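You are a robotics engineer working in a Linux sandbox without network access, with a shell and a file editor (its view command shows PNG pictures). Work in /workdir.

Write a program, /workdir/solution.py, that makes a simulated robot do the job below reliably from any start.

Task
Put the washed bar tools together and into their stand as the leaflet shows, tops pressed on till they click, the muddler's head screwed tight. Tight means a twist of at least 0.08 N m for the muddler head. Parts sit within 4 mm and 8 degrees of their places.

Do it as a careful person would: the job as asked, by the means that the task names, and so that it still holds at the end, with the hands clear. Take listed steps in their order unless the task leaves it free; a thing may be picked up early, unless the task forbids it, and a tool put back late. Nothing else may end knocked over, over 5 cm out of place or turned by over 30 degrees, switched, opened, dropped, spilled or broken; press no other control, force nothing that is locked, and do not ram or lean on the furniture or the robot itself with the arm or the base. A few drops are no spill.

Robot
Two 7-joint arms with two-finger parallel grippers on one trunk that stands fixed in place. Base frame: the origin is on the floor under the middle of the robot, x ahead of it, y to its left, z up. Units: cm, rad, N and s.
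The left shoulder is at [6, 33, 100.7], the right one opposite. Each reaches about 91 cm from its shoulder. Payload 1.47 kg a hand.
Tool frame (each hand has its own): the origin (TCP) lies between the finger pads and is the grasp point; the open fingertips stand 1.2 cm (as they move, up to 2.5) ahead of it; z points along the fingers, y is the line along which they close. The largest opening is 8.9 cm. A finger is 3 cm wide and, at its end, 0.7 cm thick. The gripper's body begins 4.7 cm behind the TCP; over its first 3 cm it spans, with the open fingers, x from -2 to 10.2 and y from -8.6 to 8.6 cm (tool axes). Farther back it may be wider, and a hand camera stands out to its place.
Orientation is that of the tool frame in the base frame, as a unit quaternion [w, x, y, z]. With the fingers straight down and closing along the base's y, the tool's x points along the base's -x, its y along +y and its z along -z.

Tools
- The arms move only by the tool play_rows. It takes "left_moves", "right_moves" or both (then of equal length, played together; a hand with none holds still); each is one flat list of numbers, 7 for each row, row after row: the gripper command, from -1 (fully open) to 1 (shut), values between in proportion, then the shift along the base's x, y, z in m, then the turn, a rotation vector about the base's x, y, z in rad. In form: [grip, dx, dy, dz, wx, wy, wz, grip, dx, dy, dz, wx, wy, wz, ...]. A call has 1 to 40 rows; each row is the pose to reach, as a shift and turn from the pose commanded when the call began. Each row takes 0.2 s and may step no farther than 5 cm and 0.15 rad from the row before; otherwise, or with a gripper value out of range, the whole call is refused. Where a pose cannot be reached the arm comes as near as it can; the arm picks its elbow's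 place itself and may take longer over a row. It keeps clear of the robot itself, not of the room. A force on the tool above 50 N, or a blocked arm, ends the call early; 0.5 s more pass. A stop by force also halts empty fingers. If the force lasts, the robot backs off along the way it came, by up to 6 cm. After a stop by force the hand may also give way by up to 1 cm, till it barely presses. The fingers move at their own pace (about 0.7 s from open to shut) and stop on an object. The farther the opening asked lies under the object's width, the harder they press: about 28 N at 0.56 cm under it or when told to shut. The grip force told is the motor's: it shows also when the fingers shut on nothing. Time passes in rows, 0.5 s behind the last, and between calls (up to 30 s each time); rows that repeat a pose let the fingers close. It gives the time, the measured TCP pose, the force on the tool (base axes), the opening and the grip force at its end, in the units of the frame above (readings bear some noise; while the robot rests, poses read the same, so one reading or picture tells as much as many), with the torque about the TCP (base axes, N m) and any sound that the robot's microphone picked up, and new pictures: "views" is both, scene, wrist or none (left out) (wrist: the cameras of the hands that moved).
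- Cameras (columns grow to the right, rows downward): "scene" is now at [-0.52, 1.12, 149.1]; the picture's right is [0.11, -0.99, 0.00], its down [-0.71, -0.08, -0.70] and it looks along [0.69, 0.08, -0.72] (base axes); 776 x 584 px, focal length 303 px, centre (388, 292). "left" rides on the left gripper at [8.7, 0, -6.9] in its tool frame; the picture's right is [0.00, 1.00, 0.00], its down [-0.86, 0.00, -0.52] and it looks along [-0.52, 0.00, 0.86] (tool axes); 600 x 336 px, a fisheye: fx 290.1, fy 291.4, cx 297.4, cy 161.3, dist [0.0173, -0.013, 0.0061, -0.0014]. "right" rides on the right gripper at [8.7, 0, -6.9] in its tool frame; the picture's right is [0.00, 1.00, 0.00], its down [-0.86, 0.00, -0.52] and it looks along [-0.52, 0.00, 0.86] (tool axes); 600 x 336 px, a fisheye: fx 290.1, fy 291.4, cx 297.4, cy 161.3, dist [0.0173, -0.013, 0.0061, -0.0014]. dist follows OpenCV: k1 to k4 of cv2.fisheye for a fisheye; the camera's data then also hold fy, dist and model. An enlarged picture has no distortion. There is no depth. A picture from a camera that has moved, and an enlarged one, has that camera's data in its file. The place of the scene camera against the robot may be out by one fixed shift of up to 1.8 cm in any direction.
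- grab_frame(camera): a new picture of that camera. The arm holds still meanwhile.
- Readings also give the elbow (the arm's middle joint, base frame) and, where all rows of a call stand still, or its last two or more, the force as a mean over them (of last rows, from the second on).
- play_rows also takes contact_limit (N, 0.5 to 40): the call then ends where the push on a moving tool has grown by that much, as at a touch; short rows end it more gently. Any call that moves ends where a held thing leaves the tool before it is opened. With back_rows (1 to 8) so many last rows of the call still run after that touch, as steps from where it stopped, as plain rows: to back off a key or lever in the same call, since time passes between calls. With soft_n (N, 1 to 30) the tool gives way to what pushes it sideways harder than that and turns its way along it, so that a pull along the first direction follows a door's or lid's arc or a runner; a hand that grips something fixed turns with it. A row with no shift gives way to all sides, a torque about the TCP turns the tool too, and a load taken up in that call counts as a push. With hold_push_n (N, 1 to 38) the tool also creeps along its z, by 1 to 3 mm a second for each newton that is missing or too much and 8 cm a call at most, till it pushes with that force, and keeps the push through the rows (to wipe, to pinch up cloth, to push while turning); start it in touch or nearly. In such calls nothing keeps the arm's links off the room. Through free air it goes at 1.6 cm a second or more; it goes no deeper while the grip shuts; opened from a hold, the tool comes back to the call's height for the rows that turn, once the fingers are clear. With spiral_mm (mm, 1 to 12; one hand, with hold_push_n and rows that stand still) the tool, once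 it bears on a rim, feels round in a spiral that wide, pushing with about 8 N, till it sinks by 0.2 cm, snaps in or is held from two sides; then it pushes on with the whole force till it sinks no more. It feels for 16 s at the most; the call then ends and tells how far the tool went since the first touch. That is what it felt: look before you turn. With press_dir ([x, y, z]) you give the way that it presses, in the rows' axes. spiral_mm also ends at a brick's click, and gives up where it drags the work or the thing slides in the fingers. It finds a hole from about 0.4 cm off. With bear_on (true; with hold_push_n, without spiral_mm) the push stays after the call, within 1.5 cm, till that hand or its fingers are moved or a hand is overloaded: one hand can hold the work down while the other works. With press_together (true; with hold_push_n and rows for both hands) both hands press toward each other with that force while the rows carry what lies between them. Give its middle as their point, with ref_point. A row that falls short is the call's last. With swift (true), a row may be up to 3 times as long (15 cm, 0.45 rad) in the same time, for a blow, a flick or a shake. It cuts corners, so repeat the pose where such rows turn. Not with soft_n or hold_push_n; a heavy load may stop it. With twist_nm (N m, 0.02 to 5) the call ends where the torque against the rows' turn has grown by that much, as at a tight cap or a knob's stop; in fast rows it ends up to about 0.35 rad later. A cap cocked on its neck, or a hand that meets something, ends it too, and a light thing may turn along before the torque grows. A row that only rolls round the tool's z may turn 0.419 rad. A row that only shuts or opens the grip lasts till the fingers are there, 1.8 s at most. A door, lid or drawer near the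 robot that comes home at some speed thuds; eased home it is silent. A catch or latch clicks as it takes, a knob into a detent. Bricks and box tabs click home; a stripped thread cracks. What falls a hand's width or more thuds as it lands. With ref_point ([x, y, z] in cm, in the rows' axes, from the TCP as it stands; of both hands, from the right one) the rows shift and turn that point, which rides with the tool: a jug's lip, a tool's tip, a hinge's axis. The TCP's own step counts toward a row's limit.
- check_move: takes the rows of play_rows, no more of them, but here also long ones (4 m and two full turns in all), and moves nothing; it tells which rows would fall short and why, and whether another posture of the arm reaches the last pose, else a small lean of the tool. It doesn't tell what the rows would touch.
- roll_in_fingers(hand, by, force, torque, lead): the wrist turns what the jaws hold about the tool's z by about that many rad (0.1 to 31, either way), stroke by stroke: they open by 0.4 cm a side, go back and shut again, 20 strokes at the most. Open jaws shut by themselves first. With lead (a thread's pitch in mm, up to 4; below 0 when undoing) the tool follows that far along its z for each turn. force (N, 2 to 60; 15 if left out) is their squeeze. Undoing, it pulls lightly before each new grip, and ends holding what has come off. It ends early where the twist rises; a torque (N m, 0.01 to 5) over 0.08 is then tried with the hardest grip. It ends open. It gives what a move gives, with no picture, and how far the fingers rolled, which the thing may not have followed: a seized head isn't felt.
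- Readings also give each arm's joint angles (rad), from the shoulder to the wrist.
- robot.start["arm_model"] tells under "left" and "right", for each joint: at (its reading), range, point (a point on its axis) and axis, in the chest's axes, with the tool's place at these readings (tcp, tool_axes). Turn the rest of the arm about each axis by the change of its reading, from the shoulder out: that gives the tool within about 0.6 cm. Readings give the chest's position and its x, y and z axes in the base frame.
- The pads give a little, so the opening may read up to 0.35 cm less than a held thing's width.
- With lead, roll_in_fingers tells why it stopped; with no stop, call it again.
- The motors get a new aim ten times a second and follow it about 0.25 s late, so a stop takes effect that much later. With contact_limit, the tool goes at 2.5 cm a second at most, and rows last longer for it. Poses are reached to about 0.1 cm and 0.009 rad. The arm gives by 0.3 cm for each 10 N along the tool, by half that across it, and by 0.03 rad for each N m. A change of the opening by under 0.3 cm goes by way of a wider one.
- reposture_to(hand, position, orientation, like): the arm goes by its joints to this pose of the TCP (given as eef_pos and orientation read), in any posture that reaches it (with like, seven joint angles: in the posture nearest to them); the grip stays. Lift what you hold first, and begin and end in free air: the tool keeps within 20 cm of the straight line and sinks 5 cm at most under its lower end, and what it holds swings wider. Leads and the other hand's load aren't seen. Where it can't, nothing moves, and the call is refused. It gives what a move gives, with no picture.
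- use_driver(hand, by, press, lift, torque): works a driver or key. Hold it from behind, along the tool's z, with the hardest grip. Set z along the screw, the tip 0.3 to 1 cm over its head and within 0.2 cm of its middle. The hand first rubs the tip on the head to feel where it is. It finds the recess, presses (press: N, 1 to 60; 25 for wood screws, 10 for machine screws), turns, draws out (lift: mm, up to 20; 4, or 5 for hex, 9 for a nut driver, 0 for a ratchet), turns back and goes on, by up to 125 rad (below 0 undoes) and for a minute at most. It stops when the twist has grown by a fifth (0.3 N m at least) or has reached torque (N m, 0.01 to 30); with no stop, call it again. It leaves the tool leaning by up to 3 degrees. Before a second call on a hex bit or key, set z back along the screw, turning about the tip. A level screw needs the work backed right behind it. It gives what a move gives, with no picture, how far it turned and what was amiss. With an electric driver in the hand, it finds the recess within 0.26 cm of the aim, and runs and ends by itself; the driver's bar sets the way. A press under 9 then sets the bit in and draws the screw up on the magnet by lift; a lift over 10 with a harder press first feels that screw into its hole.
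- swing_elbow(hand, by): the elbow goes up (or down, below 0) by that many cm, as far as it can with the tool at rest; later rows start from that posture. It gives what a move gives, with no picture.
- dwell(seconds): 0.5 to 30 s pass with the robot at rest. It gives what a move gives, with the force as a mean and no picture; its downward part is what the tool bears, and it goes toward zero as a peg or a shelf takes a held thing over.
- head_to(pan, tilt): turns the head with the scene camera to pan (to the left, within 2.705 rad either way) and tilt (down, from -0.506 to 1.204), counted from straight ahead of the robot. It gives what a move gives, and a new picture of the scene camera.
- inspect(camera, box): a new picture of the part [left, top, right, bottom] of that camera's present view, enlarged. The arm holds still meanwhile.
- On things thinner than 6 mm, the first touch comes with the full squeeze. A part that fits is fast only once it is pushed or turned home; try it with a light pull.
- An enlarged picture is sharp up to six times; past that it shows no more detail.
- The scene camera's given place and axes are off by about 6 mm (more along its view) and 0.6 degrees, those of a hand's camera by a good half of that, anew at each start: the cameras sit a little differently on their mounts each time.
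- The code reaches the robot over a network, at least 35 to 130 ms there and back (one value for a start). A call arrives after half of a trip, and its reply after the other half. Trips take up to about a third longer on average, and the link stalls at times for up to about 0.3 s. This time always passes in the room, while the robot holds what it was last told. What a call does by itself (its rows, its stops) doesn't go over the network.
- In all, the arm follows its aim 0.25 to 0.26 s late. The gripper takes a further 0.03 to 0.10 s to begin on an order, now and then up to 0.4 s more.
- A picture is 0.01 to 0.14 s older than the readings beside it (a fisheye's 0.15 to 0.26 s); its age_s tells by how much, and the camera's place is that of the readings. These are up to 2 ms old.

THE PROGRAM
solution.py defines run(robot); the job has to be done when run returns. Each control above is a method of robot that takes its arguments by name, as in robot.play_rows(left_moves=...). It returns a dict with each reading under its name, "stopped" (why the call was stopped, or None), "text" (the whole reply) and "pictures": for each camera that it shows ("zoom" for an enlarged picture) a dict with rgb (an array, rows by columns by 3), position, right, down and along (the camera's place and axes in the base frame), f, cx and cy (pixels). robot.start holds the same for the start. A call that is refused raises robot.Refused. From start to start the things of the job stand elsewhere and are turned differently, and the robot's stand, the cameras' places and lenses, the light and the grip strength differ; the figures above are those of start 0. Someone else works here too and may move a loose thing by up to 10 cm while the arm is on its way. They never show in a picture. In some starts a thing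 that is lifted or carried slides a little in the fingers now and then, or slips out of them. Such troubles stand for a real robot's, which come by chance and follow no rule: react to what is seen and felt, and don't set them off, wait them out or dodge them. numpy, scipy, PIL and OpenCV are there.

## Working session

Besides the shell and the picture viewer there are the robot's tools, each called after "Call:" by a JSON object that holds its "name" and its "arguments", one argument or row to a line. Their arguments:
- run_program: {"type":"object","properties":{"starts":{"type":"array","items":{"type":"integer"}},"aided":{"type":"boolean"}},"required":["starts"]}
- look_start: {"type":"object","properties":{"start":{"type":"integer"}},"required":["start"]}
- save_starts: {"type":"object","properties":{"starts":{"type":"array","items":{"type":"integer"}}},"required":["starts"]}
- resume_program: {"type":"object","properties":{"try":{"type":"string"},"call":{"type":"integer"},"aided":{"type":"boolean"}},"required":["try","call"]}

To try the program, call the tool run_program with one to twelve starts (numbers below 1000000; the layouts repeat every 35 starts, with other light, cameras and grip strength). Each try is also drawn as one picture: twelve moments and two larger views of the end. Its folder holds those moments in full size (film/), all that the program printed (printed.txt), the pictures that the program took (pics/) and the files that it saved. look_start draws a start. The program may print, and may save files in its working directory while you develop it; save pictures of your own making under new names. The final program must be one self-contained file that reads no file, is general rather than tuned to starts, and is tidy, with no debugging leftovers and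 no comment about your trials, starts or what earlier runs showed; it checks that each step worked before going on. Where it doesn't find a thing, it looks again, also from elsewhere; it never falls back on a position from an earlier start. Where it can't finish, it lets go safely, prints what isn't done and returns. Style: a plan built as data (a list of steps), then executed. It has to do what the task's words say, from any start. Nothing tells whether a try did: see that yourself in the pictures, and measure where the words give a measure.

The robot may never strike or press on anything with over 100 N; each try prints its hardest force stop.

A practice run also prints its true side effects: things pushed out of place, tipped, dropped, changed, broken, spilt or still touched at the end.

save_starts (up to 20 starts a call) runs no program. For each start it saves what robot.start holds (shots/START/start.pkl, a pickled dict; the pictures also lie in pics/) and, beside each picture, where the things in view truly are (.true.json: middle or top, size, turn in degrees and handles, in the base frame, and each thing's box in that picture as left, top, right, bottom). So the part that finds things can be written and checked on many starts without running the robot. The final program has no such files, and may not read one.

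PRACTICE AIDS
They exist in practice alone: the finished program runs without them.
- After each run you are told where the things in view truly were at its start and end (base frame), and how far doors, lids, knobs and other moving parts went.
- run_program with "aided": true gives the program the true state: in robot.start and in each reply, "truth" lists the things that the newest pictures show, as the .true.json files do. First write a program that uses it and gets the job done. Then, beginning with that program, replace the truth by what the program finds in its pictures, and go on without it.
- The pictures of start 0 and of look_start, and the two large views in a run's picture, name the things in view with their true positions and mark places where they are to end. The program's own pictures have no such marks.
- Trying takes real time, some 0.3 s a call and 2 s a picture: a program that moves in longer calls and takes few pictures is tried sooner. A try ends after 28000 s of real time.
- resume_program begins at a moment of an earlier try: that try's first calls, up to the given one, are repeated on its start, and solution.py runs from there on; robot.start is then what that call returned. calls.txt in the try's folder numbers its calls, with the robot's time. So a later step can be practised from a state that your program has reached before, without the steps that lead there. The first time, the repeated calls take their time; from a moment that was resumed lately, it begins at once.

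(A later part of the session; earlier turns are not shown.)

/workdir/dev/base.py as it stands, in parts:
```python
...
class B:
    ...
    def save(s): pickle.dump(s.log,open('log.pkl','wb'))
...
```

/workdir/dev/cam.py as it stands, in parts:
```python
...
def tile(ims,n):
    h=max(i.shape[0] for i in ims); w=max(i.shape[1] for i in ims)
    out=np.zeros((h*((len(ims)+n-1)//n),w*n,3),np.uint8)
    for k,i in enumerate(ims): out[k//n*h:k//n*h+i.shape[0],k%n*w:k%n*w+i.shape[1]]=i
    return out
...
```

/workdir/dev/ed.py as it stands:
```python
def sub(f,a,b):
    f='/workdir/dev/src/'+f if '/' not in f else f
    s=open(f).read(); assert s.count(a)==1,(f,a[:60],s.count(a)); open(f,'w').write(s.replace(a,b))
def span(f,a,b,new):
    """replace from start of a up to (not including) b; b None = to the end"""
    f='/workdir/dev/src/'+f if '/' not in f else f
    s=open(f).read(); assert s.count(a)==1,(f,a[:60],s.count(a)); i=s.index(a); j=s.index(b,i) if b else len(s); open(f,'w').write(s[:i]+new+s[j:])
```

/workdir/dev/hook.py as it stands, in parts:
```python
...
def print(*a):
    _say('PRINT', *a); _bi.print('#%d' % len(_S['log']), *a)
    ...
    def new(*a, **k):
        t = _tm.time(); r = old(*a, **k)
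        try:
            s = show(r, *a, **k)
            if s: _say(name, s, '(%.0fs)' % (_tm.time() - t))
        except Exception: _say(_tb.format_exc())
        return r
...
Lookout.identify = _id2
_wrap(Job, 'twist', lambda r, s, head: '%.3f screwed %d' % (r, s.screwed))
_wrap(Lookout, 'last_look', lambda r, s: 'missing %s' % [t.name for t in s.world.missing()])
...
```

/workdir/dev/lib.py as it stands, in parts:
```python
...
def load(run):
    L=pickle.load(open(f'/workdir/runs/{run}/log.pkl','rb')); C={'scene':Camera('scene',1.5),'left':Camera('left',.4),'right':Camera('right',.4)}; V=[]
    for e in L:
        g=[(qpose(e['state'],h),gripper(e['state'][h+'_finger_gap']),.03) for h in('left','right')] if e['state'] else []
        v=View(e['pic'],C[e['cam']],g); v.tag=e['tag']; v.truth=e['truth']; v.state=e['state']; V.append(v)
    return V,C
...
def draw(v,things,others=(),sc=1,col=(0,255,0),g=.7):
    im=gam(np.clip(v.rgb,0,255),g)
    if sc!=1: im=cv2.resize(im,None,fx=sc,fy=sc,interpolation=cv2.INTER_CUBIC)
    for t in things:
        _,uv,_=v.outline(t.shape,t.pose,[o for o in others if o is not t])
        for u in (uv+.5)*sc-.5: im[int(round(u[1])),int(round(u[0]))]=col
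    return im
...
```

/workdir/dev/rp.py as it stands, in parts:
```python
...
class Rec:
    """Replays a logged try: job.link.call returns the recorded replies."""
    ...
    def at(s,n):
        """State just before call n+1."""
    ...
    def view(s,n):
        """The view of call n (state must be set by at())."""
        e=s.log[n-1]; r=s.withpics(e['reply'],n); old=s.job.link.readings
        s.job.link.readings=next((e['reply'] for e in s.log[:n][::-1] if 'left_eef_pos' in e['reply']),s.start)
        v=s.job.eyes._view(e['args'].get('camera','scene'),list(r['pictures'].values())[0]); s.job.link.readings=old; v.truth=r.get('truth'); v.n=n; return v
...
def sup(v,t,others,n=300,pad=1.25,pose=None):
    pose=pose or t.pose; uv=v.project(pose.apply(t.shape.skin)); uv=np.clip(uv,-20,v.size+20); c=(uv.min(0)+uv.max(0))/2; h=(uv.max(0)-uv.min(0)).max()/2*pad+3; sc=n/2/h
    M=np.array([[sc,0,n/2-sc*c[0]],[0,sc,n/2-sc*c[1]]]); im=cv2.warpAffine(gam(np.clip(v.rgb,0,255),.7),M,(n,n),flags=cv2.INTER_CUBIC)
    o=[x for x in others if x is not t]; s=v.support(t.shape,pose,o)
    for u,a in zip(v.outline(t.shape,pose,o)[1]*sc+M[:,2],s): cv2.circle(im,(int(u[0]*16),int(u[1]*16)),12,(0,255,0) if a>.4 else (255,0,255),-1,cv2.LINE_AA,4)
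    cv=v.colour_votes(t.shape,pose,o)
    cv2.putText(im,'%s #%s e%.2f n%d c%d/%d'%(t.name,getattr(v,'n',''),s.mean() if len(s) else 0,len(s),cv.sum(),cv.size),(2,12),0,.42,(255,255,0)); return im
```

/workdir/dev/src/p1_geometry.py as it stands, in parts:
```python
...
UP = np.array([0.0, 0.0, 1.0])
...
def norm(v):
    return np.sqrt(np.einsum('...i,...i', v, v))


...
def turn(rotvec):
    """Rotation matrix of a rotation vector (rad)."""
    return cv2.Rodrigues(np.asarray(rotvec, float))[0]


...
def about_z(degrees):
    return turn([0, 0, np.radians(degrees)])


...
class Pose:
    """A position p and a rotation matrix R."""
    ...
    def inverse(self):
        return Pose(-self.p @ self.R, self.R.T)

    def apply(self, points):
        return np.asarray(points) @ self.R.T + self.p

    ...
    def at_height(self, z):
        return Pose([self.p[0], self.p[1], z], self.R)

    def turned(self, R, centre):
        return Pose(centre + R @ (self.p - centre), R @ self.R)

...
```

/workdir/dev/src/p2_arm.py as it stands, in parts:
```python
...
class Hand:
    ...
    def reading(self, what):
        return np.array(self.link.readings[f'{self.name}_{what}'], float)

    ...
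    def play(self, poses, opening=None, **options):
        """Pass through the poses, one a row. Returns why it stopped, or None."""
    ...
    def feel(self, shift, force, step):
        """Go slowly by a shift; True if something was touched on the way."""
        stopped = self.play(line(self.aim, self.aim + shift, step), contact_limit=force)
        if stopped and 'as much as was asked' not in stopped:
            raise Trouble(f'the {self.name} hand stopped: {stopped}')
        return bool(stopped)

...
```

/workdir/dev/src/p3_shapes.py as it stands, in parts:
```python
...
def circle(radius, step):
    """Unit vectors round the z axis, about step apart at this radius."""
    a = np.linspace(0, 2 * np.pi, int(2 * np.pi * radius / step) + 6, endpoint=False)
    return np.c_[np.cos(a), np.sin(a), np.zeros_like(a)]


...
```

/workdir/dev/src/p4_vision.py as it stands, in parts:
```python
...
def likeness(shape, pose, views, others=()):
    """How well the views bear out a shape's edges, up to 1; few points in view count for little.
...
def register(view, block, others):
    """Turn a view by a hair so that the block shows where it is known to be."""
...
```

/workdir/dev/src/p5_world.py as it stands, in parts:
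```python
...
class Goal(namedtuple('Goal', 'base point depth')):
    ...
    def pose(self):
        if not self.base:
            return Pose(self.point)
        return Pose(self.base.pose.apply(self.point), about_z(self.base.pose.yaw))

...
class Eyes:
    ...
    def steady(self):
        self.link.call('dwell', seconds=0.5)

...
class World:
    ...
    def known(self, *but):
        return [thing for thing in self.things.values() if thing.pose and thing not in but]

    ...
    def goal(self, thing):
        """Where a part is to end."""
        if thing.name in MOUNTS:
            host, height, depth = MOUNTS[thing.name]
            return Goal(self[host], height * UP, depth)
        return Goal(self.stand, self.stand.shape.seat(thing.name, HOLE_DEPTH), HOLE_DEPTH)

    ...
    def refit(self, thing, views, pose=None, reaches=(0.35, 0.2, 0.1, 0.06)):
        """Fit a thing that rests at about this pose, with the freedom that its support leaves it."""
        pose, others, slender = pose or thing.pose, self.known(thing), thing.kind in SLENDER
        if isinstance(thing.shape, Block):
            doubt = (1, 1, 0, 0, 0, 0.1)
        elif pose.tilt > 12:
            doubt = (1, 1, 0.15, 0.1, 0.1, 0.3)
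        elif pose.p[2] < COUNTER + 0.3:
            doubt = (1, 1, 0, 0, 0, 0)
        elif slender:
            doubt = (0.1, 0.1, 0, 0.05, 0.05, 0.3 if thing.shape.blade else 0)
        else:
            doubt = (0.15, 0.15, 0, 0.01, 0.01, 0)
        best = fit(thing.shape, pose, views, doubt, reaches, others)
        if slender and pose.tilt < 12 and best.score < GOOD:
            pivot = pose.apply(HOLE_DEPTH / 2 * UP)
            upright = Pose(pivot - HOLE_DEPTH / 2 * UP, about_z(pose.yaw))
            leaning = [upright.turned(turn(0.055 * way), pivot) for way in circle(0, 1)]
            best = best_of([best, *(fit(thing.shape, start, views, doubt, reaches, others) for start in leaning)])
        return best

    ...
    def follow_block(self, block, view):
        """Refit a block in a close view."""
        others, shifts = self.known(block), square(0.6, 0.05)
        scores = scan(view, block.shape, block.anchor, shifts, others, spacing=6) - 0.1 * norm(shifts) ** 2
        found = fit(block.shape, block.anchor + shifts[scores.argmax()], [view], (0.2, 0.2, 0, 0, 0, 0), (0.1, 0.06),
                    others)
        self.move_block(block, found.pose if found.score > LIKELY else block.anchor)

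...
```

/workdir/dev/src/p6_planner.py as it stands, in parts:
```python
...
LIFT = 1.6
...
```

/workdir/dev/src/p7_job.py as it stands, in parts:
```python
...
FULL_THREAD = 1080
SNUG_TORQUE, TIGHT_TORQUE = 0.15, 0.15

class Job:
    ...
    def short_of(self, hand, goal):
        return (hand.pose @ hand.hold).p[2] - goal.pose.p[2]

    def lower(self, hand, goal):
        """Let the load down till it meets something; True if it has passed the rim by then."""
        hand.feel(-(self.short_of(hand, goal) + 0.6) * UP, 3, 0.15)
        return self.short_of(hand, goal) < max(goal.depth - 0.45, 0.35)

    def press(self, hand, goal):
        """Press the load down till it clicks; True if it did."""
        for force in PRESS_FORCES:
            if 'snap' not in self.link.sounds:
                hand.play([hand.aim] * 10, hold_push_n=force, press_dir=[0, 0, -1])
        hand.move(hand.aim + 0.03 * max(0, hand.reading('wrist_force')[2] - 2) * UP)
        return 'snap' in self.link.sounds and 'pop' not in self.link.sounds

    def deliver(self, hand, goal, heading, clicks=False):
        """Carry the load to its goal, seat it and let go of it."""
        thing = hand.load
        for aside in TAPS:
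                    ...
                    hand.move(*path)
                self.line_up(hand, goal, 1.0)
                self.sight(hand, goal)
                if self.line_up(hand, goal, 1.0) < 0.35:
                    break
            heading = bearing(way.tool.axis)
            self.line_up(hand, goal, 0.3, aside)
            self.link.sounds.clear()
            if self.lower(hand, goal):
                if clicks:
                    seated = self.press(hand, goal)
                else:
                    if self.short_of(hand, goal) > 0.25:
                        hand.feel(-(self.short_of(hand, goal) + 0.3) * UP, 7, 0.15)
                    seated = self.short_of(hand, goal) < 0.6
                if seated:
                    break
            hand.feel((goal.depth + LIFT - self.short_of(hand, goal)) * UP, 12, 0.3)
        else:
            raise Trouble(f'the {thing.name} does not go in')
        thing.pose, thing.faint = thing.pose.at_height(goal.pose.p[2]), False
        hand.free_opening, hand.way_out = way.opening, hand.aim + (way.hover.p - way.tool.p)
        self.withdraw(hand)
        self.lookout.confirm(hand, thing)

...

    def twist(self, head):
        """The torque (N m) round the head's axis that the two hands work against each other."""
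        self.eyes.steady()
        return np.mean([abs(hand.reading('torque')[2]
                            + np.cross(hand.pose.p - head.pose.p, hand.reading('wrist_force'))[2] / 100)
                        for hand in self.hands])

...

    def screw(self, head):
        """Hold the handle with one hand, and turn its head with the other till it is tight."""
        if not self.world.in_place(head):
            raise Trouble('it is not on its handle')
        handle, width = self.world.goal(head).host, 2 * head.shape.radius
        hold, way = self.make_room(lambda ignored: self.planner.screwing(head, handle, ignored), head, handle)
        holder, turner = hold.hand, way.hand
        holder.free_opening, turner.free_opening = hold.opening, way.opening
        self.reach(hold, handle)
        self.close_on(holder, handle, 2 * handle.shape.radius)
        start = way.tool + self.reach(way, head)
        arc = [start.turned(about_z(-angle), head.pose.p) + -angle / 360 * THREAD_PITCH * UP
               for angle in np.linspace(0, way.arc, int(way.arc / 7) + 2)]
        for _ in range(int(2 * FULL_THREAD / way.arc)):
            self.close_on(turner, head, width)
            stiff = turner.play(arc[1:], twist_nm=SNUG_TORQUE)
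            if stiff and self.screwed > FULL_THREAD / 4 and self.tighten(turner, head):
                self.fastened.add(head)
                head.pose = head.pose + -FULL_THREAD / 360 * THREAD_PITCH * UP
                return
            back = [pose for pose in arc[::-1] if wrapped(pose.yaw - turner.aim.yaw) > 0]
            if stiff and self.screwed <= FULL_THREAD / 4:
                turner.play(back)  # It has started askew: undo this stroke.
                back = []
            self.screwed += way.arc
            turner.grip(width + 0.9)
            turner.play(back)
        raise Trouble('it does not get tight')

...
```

```bash
cd /workdir/dev; export OMP_NUM_THREADS=1; python3 - <<'EOF'
from ed import *
sub('p1_geometry.py','''        return Pose(-self.p @ self.R, self.R.T)
''','''        R = np.linalg.inv(self.R)
        return Pose(-R @ self.p, R)
''')
EOF
cat > u2.py <<'EOF'
from rp import *
ims=[]
for run,n,k in (('013_start2',585,584),('013_start5',833,832),('013_start4',688,688)):
    R=Rec(run); R.at(70); A={b:R.w[b].pose for b in('stand','rack')}
    R.at(n); b=R.w.stand if n!=688 else R.w.rack; old=b.pose
    R.at(k-1); v=R.view(k); b.anchor=A[b.name]; R.w.follow_block(b,v); new=b.pose
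    print(old.p,old.yaw,new.p,new.yaw,A[b.name].p,likeness(b.shape,old,[v],R.w.known(b)),likeness(b.shape,new,[v],R.w.known(b)))
    for p in (old,new):
        b.pose=p; im=draw(v,[b],R.w.known(),1); ims.append(cv2.resize(im,None,fx=600/im.shape[1],fy=600/im.shape[1]))
save(tile(ims,2))
EOF
python3 u2.py
```

```text
[66.246  7.028 84.   ] 0.02639453301786432 [66.244  6.846 84.   ] -0.1394531927870304 [66.239  6.867 84.   ] 0.7434562013457751 0.8783500592234093
[71.181  7.026 84.   ] 0.4542312113454443 [71.176  6.853 84.   ] 0.12585122682828853 [71.194  6.812 84.   ] 0.7027325463702944 0.9049123742246381
[ 75.981 -29.997  83.8  ] -0.8332048846203435 [ 75.728 -29.992  83.8  ] -0.8299735506933104 [ 75.953 -29.897  83.8  ] 0.6467353919039652 0.8878294027430984
```

View /tmp/a.png

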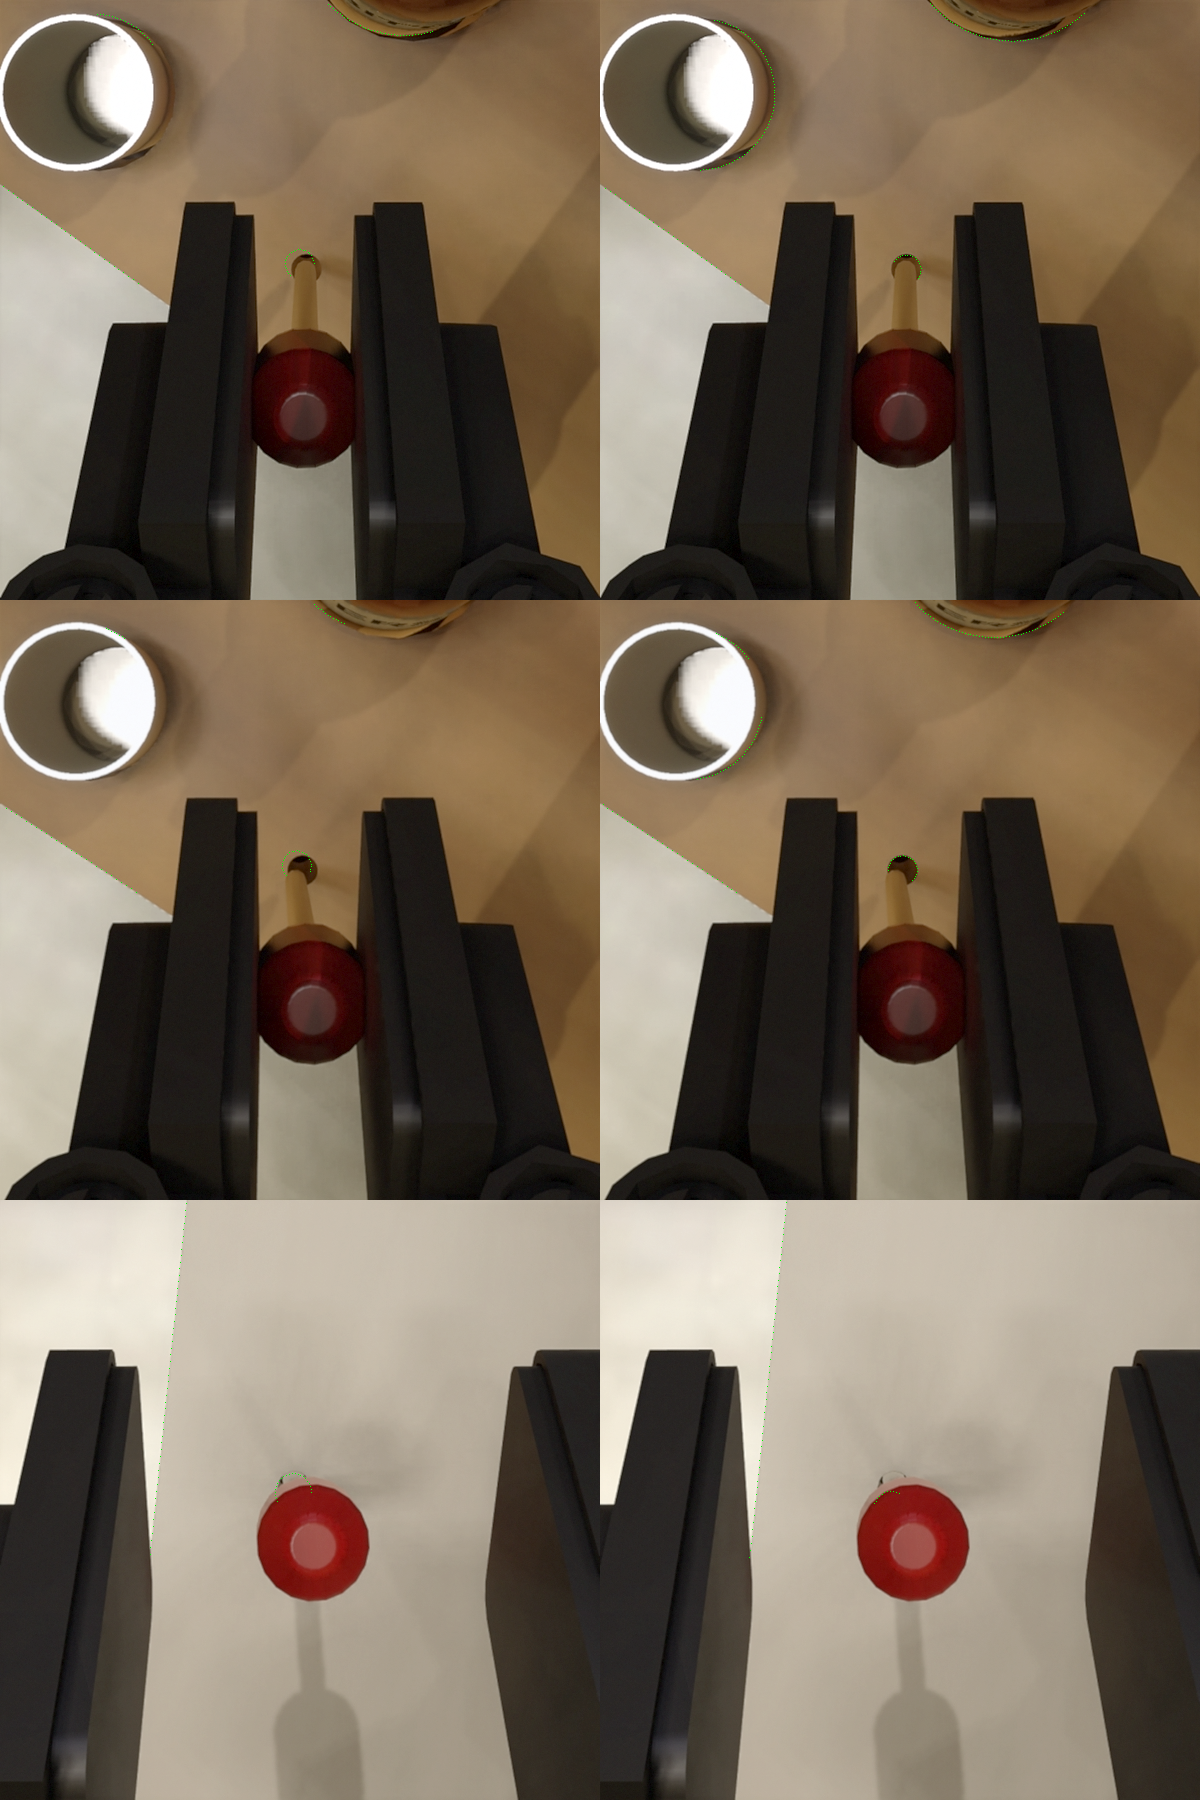

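```bash
cd /workdir/dev; export OMP_NUM_THREADS=1; grep -n "twist" ../runs/013_start4/trace.txt | tail -22 | cut -c1-230;  grep -n "twist" ../runs/013_start0/trace.txt | tail -12 | cut -c1-230; python3 - <<'EOF'
import pickle,numpy as np
for run in ('013_start4','013_start0','013_start2','013_start5','013_start13','013_start15','013_start9'):
    L=pickle.load(open(f'../runs/{run}/log.pkl','rb'))['log']
    idx=[i for i,e in enumerate(L) if 'twist_nm' in e['args']]
    t='left' if 'left_moves' in L[idx[0]]['args'] else 'right'; h='left' if t=='right' else 'right'
    out=[]
    for i in range(idx[0],idx[-1]+25):
        e=L[i]
        if e['name']=='dwell' and e['reply'][t+'_finger_gap']<2.9:
            r=e['reply']; p=e['snap']['things']['head'][0]
            f=lambda k:r[k+'_torque'][2]+np.cross(np.array(r[k+'_eef_pos'])-p,r[k+'_wrist_force'])[2]/100
            out.append('%d:%.2f/%.2f'%(i+1,f(t),f(h)))
    print(run,t,out)
EOF
```

```text
147:#491 t748    play_rows right {'twist_nm': 0.15} []  [71.58, -9.79, 97.19] F [0.5, -2.2, 0.4] T [-0.07, -0.01, 0.01] g 2.66
149:#495 t756    play_rows right {'twist_nm': 0.15} []  [71.61, -9.75, 97.17] F [0.7, -2.9, -0.7] T [-0.08, 0.01, 0.06] g 2.68
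151:#499 t765    play_rows right {'twist_nm': 0.15} []  [71.59, -9.8, 97.21] F [0.6, -1.9, 0.2] T [-0.06, 0.0, -0.02] g 2.67
153:#503 t773    play_rows right {'twist_nm': 0.15} []  [71.59, -9.78, 97.18] F [-0.2, -1.8, -0.6] T [-0.14, 0.04, 0.01] g 2.69
155:#507 t782    play_rows right {'twist_nm': 0.15} []  [71.6, -9.78, 97.21] F [0.7, -2.9, 0.8] T [-0.07, 0.03, 0.03] g 2.69
157:#511 t790    play_rows right {'twist_nm': 0.15} []  [71.61, -9.79, 97.21] F [-0.6, -1.6, 2.6] T [-0.04, 0.09, -0.01] g 2.7
159:#515 t799    play_rows right {'twist_nm': 0.15} []  [71.62, -9.77, 97.08] F [-0.1, -1.5, 1.1] T [-0.12, 0.01, -0.02] g 2.65
161:#519 t807    play_rows right {'twist_nm': 0.15} []  [71.59, -9.8, 97.16] F [0.6, -2.1, 1.5] T [-0.12, 0.02, 0.03] g 2.7
163:#523 t816    play_rows right {'twist_nm': 0.15} [] stopped in row 12 (right hand): the torque grew by the amount asked; the commanded pose is [71.68, -9.66, 97.16] F [-0.2, 0.1, 0.2] T [-0.04, 0.01, -0.14] g 2.62
164:#524 t816 twist 0.053 screwed 990 (4s)
165:#526 t818 twist 0.139 screwed 990 (2s)
166:#528 t821 twist 0.130 screwed 990 (3s)
167:#530 t823 twist 0.118 screwed 990 (2s)
168:#532 t825 twist 0.066 screwed 990 (2s)
169:#534 t827 twist 0.100 screwed 990 (3s)
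170:#536 t829 twist 0.135 screwed 990 (3s)
171:#538 t831 twist 0.066 screwed 990 (3s)
172:#540 t833 twist 0.118 screwed 990 (3s)
173:#542 t835 twist 0.133 screwed 990 (3s)
175:#547 t843    play_rows right {'twist_nm': 0.15} [] stopped in row 3 (right hand): the torque grew by the amount asked; the commanded pose is  [71.59, -9.09, 97.33] F [-1.6, 0.6, 0.4] T [0.07, 0.06, -0.08] g 2.67
176:#548 t844 twist 0.086 screwed 1080 (3s)
177:#550 t846 twist 0.174 screwed 1080 (2s)
137:#468 t720    play_rows right {'twist_nm': 0.15} []  [71.12, 0.19, 97.31] F [-0.6, -1.0, 0.0] T [-0.03, 0.0, 0.0] g 2.63
139:#472 t728    play_rows right {'twist_nm': 0.15} []  [71.12, 0.15, 97.26] F [1.9, -0.3, 0.3] T [0.02, 0.01, 0.0] g 2.68
141:#476 t737    play_rows right {'twist_nm': 0.15} []  [71.16, 0.17, 97.28] F [0.0, -0.3, 0.6] T [0.16, 0.03, 0.03] g 2.63
143:#480 t746    play_rows right {'twist_nm': 0.15} []  [71.21, 0.21, 97.19] F [0.4, -0.6, -0.2] T [0.03, 0.02, 0.01] g 2.7
145:#484 t754    play_rows right {'twist_nm': 0.15} []  [71.17, 0.11, 97.4] F [0.6, -0.7, 2.4] T [0.02, 0.02, 0.01] g 2.64
147:#488 t763    play_rows right {'twist_nm': 0.15} []  [71.14, 0.2, 97.28] F [1.2, -1.0, -0.6] T [0.01, 0.01, 0.01] g 2.67
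149:#492 t771    play_rows right {'twist_nm': 0.15} []  [71.15, 0.17, 97.3] F [0.3, -0.8, 0.6] T [0.0, 0.03, 0.01] g 2.68
151:#496 t780    play_rows right {'twist_nm': 0.15} []  [71.15, 0.06, 97.34] F [2.4, -0.3, 2.0] T [0.02, -0.07, 0.0] g 2.67
153:#500 t788    play_rows right {'twist_nm': 0.15} []  [71.19, 0.19, 97.33] F [0.5, -0.6, 0.6] T [0.03, 0.07, 0.0] g 2.68
155:#504 t797    play_rows right {'twist_nm': 0.15} [] stopped in row 13 (right hand): the torque grew by the amount asked; the commanded pose is [71.15, 0.17, 97.36] F [0.4, 0.9, 1.8] T [-0.01, -0.06, 0.02] g 2.66
156:#505 t798 twist 0.027 screwed 990 (2s)
157:#507 t800 twist 0.249 screwed 990 (3s)
013_start4 right ['524:-0.06/0.05', '526:0.14/-0.14', '528:0.11/-0.15', '530:0.12/-0.12', '532:0.05/-0.08', '534:0.10/-0.10', '536:0.14/-0.13', '538:0.09/-0.05', '540:0.12/-0.12', '542:0.12/-0.15', '548:-0.11/0.07', '550:0.19/-0.16']
013_start0 right ['505:0.04/-0.01', '507:0.24/-0.26']
013_start2 right ['492:-0.13/0.10', '494:0.20/-0.19']
013_start5 right ['729:-0.11/0.09', '731:0.16/-0.16']
013_start13 right ['522:-0.10/0.07', '524:0.32/-0.27']
013_start15 right ['512:-0.13/0.11', '514:0.14/-0.15', '516:0.13/-0.13', '518:0.17/-0.15']
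013_start9 right ['563:-0.10/0.09', '565:0.15/-0.17']
```

```bash
cd /workdir/dev; export OMP_NUM_THREADS=1; python3 - <<'EOF'
from ed import *
sub('p5_world.py','- 0.1 * norm(shifts) ** 2','- 0.6 * norm(shifts) ** 2')
span('p7_job.py','    def twist(self, head):','    def screw(self','''    def twist(self, turner, holder, head):
        """The torque (N m) with which the turning hand tightens the head against the holding hand."""
        self.eyes.steady()
        torques = [hand.reading('torque') + np.cross(hand.pose.p - head.pose.p, hand.reading('wrist_force')) / 100
                   for hand in (turner, holder)]
        return (torques[0] - torques[1])[2] / 2

    def tighten(self, turner, holder, head):
        """Turn on by small steps; True once the twist is firm, or stays high enough while the fingers slip."""
        twists = []
        for _ in range(10):
            turner.play([turner.aim.turned(about_z(-angle), head.pose.p) for angle in (1, 2)])
            twists.append(self.twist(turner, holder, head))
            if twists[-1] >= FIRM_TORQUE:
                return True
        return min(np.median(twists[-6:]), twists[-1]) >= LEAST_TORQUE

''')
sub('p7_job.py','self.tighten(turner, head)','self.tighten(turner, holder, head)')
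sub('p7_job.py','twist_nm=SNUG_TORQUE','twist_nm=FIRM_TORQUE')
sub('p7_job.py','SNUG_TORQUE, TIGHT_TORQUE = 0.15, 0.15','FIRM_TORQUE, LEAST_TORQUE = 0.15, 0.1')
sub('/workdir/dev/hook.py',"lambda r, s, head: '%.3f screwed","lambda r, s, *a: '%.3f screwed")
span('p7_job.py','    def lower(self, hand, goal):','    def press(self','''    def lower(self, hand, goal):
        """Let the load down till it meets something; True unless that was the rim, which then tells its height."""
        hand.feel(-(self.short_of(hand, goal) + 0.6) * UP, 3, 0.15)
        over_rim = self.short_of(hand, goal) - goal.depth
        if not goal.base or over_rim < -0.45:
            return True
        hand.hold = hand.pose.inverse() @ (hand.pose @ hand.hold + -max(0, over_rim) * UP)
        return False

    def seat(self, hand, goal):
        """Push the load lightly home; True if it is so far in that it may be let go."""
        if goal.base and self.short_of(hand, goal) > 0.25:
            hand.feel(-(self.short_of(hand, goal) + 0.3) * UP, 7, 0.15)
        return self.short_of(hand, goal) < max(0.6, goal.depth / 2)

''')
span('p7_job.py','            if self.lower(hand, goal):\n','            hand.feel((goal.depth + LIFT','''            if self.lower(hand, goal) and (self.press if clicks else self.seat)(hand, goal):
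                break
''')
EOF
grep -n "confirm pick" ../runs/013_start*/trace.txt | awk '{print $1,$4,$5,$9,$10,$13,$14,$15,$16,$17,$18,$19,$22,$23}' | awk '$7<0.8' | head -40
```

```text
../runs/013_start0/trace.txt:176:#589 pick 1 tilt 1.2 score 0.69 TRUE d[-0.01 -0.05 -0. ] {'tilt': 2}
../runs/013_start0/trace.txt:181:#611 pick 1 tilt 2.2 score 0.65 TRUE d[ 0.02 -0.01 -0. 11.0 {'tilt':
../runs/013_start0/trace.txt:184:#622 pick 2 tilt 1.5 score 0.76 TRUE d[-0.04 0.07 -0. ] {'tilt': 1}
../runs/013_start0/trace.txt:189:#643 pick 2 tilt 3.0 score 0.41 TRUE d[ 0.08 -0.12 -0. -30.0 {'tilt':
../runs/013_start0/trace.txt:192:#654 pick 3 tilt 1.7 score 0.73 TRUE d[-0.01 0.03 0. ] {'tilt': 2}
../runs/013_start0/trace.txt:201:#684 pick 4 tilt 1.3 score 0.74 TRUE d[ 0. -0.04 -0. -8.0 {'tilt':
../runs/013_start0/trace.txt:206:#702 pick 4 tilt 2.5 score 0.78 TRUE d[ 0. 0.01 -0. -79.0 {'tilt':
../runs/013_start1/trace.txt:275:#1324 pick 2 tilt 1.8 score 0.72 TRUE d[ 0.03 -0.06 0. -2.0 {'tilt':
../runs/013_start1/trace.txt:280:#1342 pick 2 tilt 3.2 score 0.65 TRUE d[ 0.01 0.01 -0. -9.0 {'tilt':
../runs/013_start1/trace.txt:286:#1381 pick 3 tilt 1.8 score 0.72 TRUE d[ 0.03 -0.05 0. -2.0 {'tilt':
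../runs/013_start1/trace.txt:291:#1400 pick 3 tilt 2.9 score 0.75 TRUE d[ 0.06 0. -0. -5.0 {'tilt':
../runs/013_start13/trace.txt:184:#628 pick 1 tilt 2.5 score 0.76 TRUE d[ 0.02 0.05 -0. 20.0 {'tilt':
../runs/013_start13/trace.txt:187:#639 pick 2 tilt 1.3 score 0.72 TRUE d[-0.05 0.03 0. ] {'tilt': 2}
../runs/013_start15/trace.txt:184:#620 pick 1 tilt 2.8 score 0.51 TRUE d[ 0.13 0.1 -0. 7.0 {'tilt':
../runs/013_start15/trace.txt:187:#631 pick 2 tilt 1.4 score 0.68 TRUE d[ 0.03 -0.07 0. -6.0 {'tilt':
../runs/013_start15/trace.txt:195:#662 pick 3 tilt 1.7 score 0.70 TRUE d[-0.03 0.04 0. ] {'tilt': 2}
../runs/013_start15/trace.txt:203:#695 pick 4 tilt 1.6 score 0.74 TRUE d[-0.01 0.04 0. ] {'tilt': 2}
../runs/013_start15/trace.txt:208:#717 pick 4 tilt 2.3 score 0.70 TRUE d[-0.06 0.04 -0. ] {'tilt': 2}
../runs/013_start2/trace.txt:171:#574 pick 1 tilt 1.1 score 0.77 TRUE d[0.03 0.02 0. ] {'tilt': 2}
../runs/013_start2/trace.txt:180:#612 pick 2 tilt 1.5 score 0.76 TRUE d[-0.02 0.09 -0. ] {'tilt': 2}
../runs/013_start4/trace.txt:196:#628 pick 1 tilt 1.6 score 0.71 TRUE d[ 0.1 -0.03 0. -1.0 {'tilt':
../runs/013_start4/trace.txt:201:#647 pick 1 tilt 3.1 score 0.72 TRUE d[ 0.08 -0. -0. 20.0 {'tilt':
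../runs/013_start4/trace.txt:204:#658 pick 2 tilt 1.7 score 0.69 TRUE d[ 0.1 -0.04 0. -1.0 {'tilt':
../runs/013_start4/trace.txt:220:#720 pick 4 tilt 1.7 score 0.66 TRUE d[ 0.12 -0.03 0. -1.0 {'tilt':
../runs/013_start5/trace.txt:250:#851 pick 2 tilt 1.5 score 0.77 TRUE d[-0.03 0.03 -0. ] {'tilt': 2}
../runs/013_start5/trace.txt:255:#871 pick 2 tilt 0.7 score 0.70 TRUE d[-0.05 0.07 -0. ] {'tilt': 1}
../runs/013_start5/trace.txt:258:#882 pick 3 tilt 1.7 score 0.71 TRUE d[0.03 0.03 0. ] {'tilt': 2}
../runs/013_start5/trace.txt:263:#904 pick 3 tilt 3.9 score 0.68 TRUE d[-0.03 -0. -0.01] yaw 4} stand
../runs/013_start9/trace.txt:199:#670 pick 1 tilt 2.3 score 0.36 TRUE d[ 0.07 0.11 -0. 15.0 {'tilt':
../runs/013_start9/trace.txt:202:#681 pick 2 tilt 1.0 score 0.73 TRUE d[ 0. 0.05 -0. 2.0 {'tilt':
../runs/013_start9/trace.txt:294:#1009 pick 4 tilt 20.3 score 0.36 TRUE d[-0.32 0.16 -0.27] yaw 1} stand
../runs/013_start9/trace.txt:449:#1831 pick 4 tilt 19.9 score 0.38 TRUE d[-0.16 0.13 -0.3 ] {'tilt': 1}
```

```bash
cd /workdir/dev; export OMP_NUM_THREADS=1; cat > u3.py <<'EOF'
from rp import *
ims=[]
for run,n,name in (('013_start0',643,'pick 2'),('013_start0',673,'pick 3'),('013_start15',620,'pick 1'),('013_start9',670,'pick 1')):
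    R=Rec(run); R.at(70); A={b:R.w[b].pose for b in('stand','rack')}
    R.at(n-2); b=R.w.stand; b.anchor=A['stand']; t=R.w[name]; V=[R.view(n-1),R.view(n)]
    t.pose=R.w.goal(t).pose; R.w.follow_block(b,V[0]); register(V[1],b,R.w.known(b))
    for vs in (V[:1],V):
        f=R.w.refit(t,vs); tr=min([x for x in V[0].truth+V[1].truth if 'pick' in x['name']],key=lambda x:norm(np.array(x['centre'])-t.middle))
        print(run,len(vs),f.score,f.pose.tilt,f.pose.apply(t.shape.centre)-tr['centre'],tr.get('tilt'),f.pose.p-t.pose.p)
        ims+=[sup(v,t,R.w.known(),pose=f.pose,n=330) for v in V]
save(tile(ims,4))
EOF
python3 u3.py
```

```text
013_start0 1 0.7578657573475711 3.523506945713527 [ 0.013 -0.012 -0.006] 3 [ 0.089 -0.015  0.002]
013_start0 2 0.7173922165772287 3.607251167672878 [ 0.018 -0.019 -0.006] 3 [ 0.1   -0.029  0.002]
013_start0 1 0.4256437401299592 3.830947059748719 [ 0.072 -0.033 -0.008] 4 [0.005 0.068 0.002]
013_start0 2 0.5811176997338986 3.9554088825404534 [ 0.064 -0.026 -0.008] 4 [-0.013  0.086  0.002]
013_start15 1 0.700502213097188 3.822779526953272 [ 0.049  0.057 -0.008] 4 [ 0.12  -0.05   0.002]
013_start15 2 0.7460580493164821 3.277007544948851 [ 0.016  0.033 -0.005] 4 [ 0.039 -0.109  0.002]
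013_start9 1 0.7369505102597711 4.006687667178968 [-0.009  0.047 -0.009] 4 [0.03  0.05  0.002]
013_start9 2 0.7665333938937514 3.9245636405304345 [-0.013  0.042 -0.008] 4 [0.021 0.041 0.002]
```

View /tmp/a.png

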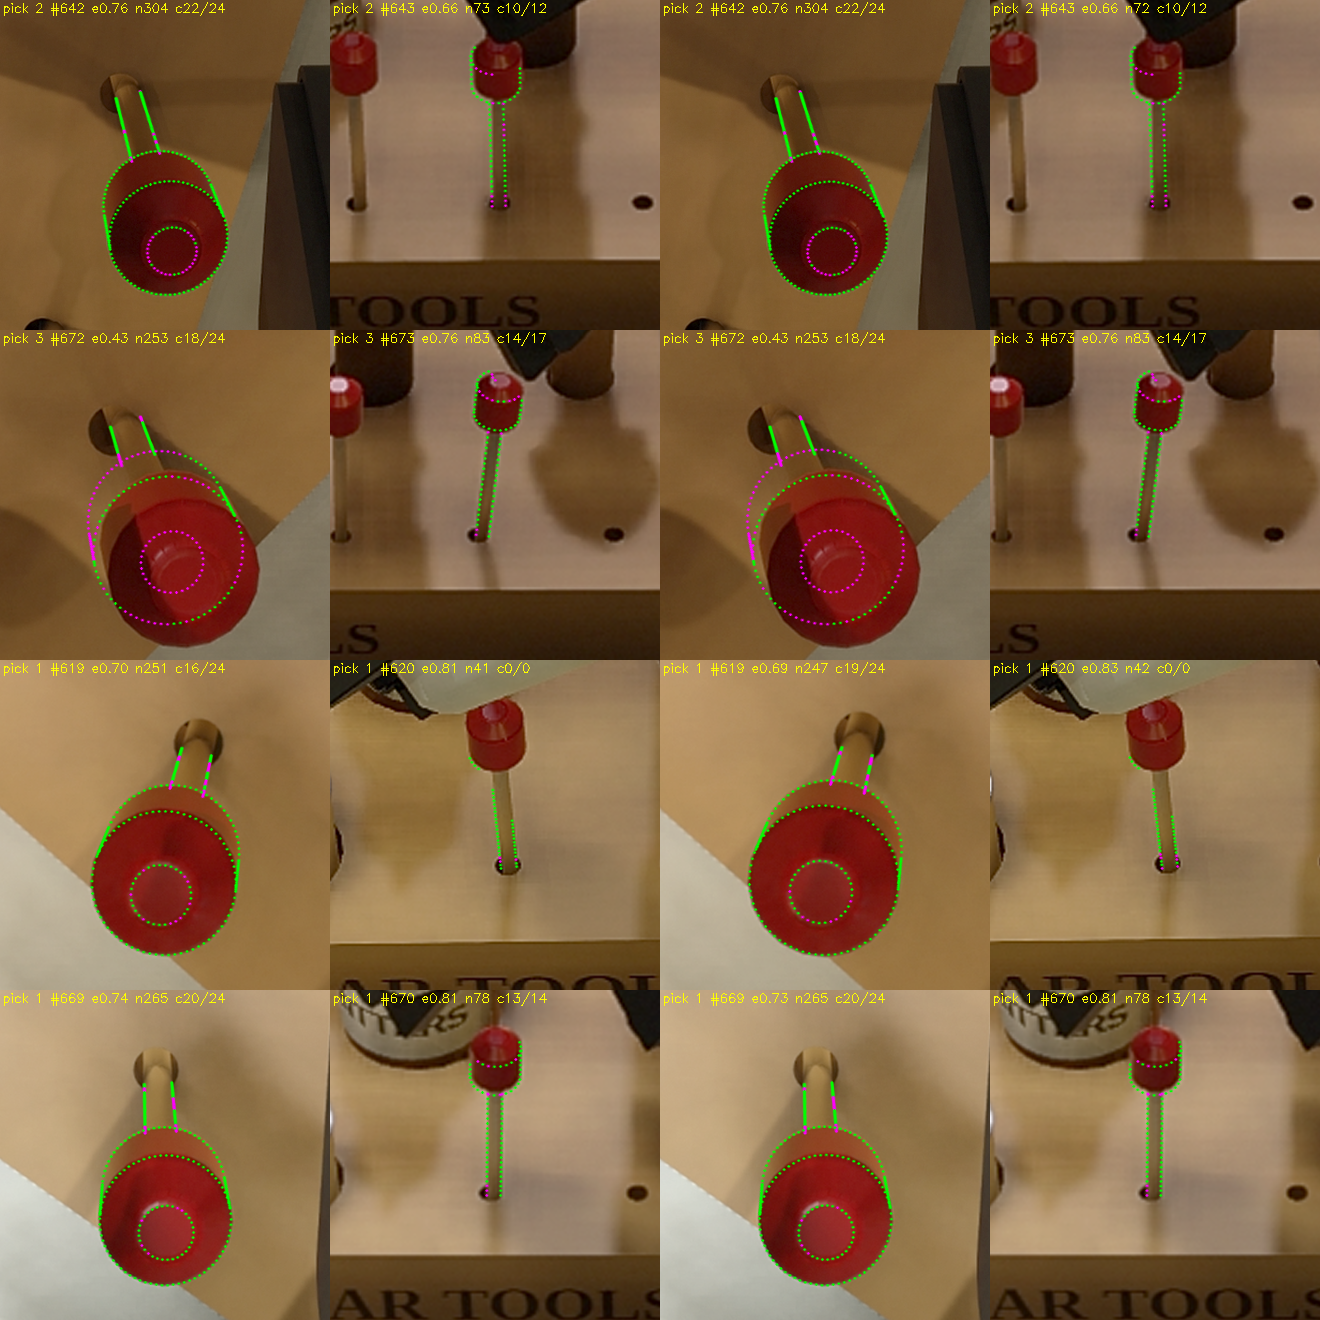

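```bash
cd /workdir/dev; export OMP_NUM_THREADS=1; python3 - <<'EOF'
from ed import *
sub('p5_world.py','turn(0.055 * way), pivot) for way in circle(0, 1)]','turn(0.07 * way), pivot) for way in circle(0.7, 1)]')
sub('p7_job.py','thing.pose, thing.faint = thing.pose.at_height(goal.pose.p[2]), False','thing.pose, thing.faint = Pose(goal.pose.p, about_z(thing.pose.yaw)), False')
import pickle
L=pickle.load(open('../runs/013_start1/log.pkl','rb'))['log']
for n in (60,70,75,80,90,1500):
    for e in L[n:n+10]:
        t=[x for x in e['reply'].get('truth') or [] if 'body' in x['name']]
        if t: print(n,t[0]); break
print([ (i+1,e['name'],e['reply']['text'][:600]) for i,e in enumerate(L[62:66],62)])
EOF
python3 u3.py
```

```text
60 {'name': 'brass shaker body', 'centre': [69.1, 34.4, 84.9], 'size': [5.7, 5.6, 9.8], 'yaw': 173.0, 'tilt': 0, 'foot_top_z': [80.0, 89.8]}
70 {'name': 'brass shaker body', 'centre': [73.5, 41.9, 82.6], 'size': [5.7, 5.6, 9.8], 'yaw': 153.0, 'tilt': 87, 'foot_top_z': [78.4, 86.8]}
75 {'name': 'brass shaker body', 'centre': [73.5, 41.9, 82.6], 'size': [5.7, 5.6, 9.8], 'yaw': 153.0, 'tilt': 87, 'foot_top_z': [78.4, 86.8]}
80 {'name': 'brass shaker body', 'centre': [73.5, 41.9, 82.6], 'size': [5.7, 5.6, 9.8], 'yaw': 153.0, 'tilt': 87, 'foot_top_z': [78.4, 86.8]}
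90 {'name': 'brass shaker body', 'centre': [73.5, 41.9, 82.6], 'size': [5.7, 5.6, 9.8], 'yaw': 153.0, 'tilt': 87, 'foot_top_z': [78.4, 86.8]}
1500 {'name': 'brass shaker body', 'centre': [73.5, 41.9, 82.6], 'size': [5.7, 5.6, 9.8], 'yaw': 153.0, 'tilt': 87, 'foot_top_z': [78.4, 86.8]}
[(63, 'play_rows', 't: 111.6\nleft_eef_pos: [68.94, 34.38, 89.2]\nleft_orientation: [-0.001, 0.966, 0.01, 0.26]\nleft_wrist_force: [0.1, 0.7, 0.3]\nleft_mean force: [-0.05, 0.07, -0.25]\nleft_torque: [-0.03, -0.02, -0.01]\nleft_finger_gap: 5.61\nleft_grip_force: 27.7\nleft_joint angles: [-0.038, 0.349, 0.017, 2.04, -0.005, 0.227, 0.0]\nleft_elbow: [21.01, 33.76, 126.31]\nright_eef_pos: [37.98, -47.97, 113.98]\nright_orientation: [-0.024, 0.962, 0.085, 0.258]\nright_wrist_force: [-0.2, -0.7, -0.1]\nright_mean force: [0.17, 0.07, 0.11]\nright_torque: [-0.01, -0.02, -0.02]\nright_finger_gap: 8.86\nright_grip_force: 0.0\nright_joint '), (64, 'play_rows', 't: 113.0\nleft_eef_pos: [68.91, 34.38, 90.85]\nleft_orientation: [-0.002, 0.966, 0.01, 0.26]\nleft_wrist_force: [0.0, -0.8, -1.1]\nleft_torque: [-0.01, 0.0, 0.01]\nleft_finger_gap: 5.61\nleft_grip_force: 28.1\nleft_joint angles: [-0.04, 0.318, 0.017, 2.03, -0.005, 0.269, 0.0]\nleft_elbow: [20.31, 33.47, 126.75]\nright_eef_pos: [37.98, -47.97, 113.98]\nright_orientation: [-0.024, 0.962, 0.085, 0.258]\nright_wrist_force: [0.2, -0.3, 0.3]\nright_torque: [-0.01, -0.02, 0.03]\nright_finger_gap: 8.86\nright_grip_force: 0.0\nright_joint angles: [-0.131, -0.791, -0.342, 2.334, 0.056, 1.129, -0.618]\nright_elbow: [-11'), (65, 'play_rows', 't: 115.6\nleft_eef_pos: [61.62, 29.7, 95.84]\nleft_orientation: [0.0, 0.966, 0.004, 0.26]\nleft_wrist_force: [0.4, -0.1, 0.6]\nleft_torque: [0.02, 0.01, 0.02]\nleft_finger_gap: 0.02\nleft_grip_force: 22.2\nleft_joint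 angles: [0.037, 0.019, 0.023, 2.262, -0.099, 0.337, 0.154]\nleft_elbow: [11.87, 32.86, 129.97]\nright_eef_pos: [37.97, -48.03, 114.02]\nright_orientation: [-0.024, 0.962, 0.084, 0.258]\nright_wrist_force: [0.0, 0.2, 0.8]\nright_torque: [0.03, 0.02, 0.0]\nright_finger_gap: 8.86\nright_grip_force: 0.0\nright_joint angles: [-0.131, -0.791, -0.342, 2.334, 0.056, 1.129, -0.618]\nright_elbow: [-11.3, -'), (66, 'play_rows', 't: 119.8\nleft_eef_pos: [38.19, 48.21, 113.85]\nleft_orientation: [0.022, 0.962, -0.082, 0.259]\nleft_wrist_force: [0.6, 0.2, -0.5]\nleft_mean force: [-0.51, 0.17, 0.2]\nleft_torque: [-0.06, 0.0, 0.03]\nleft_finger_gap: 0.02\nleft_grip_force: 21.9\nleft_joint angles: [-0.063, -0.803, -0.386, 2.335, 0.0, 1.117, -0.572]\nleft_elbow: [-11.67, 33.87, 124.23]\nright_eef_pos: [37.98, -47.99, 113.98]\nright_orientation: [-0.024, 0.962, 0.085, 0.258]\nright_wrist_force: [0.1, -0.5, 0.3]\nright_mean force: [-0.04, 0.19, -0.01]\nright_torque: [0.0, 0.0, -0.01]\nright_finger_gap: 8.86\nright_grip_force: 0.0\nright_joint ')]
013_start0 1 0.7585178223783753 3.574859440645804 [ 0.016 -0.015 -0.005] 3 [ 0.095 -0.021  0.004]
013_start0 2 0.7165405164514863 3.4376344648058574 [ 0.008 -0.002 -0.004] 3 [0.078 0.01  0.004]
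013_start0 1 0.7780830373496387 4.218027064899885 [-0.03   0.002 -0.008] 4 [0.035 0.086 0.004]
013_start0 2 0.7887131069193881 4.227610358727948 [-0.025 -0.001 -0.008] 4 [0.045 0.08  0.004]
013_start15 1 0.700779170164457 3.988785468135508 [ 0.061  0.061 -0.007] 4 [ 0.144 -0.042  0.004]
013_start15 2 0.7465554119144541 3.8427280110567685 [ 0.051  0.054 -0.006] 4 [ 0.123 -0.059  0.004]
013_start9 1 0.7350523697088558 4.164511434332722 [-0.002  0.054 -0.008] 4 [0.046 0.066 0.004]
013_start9 2 0.7681762951364246 3.997856551396804 [-0.01   0.046 -0.007] 4 [0.028 0.049 0.004]
```

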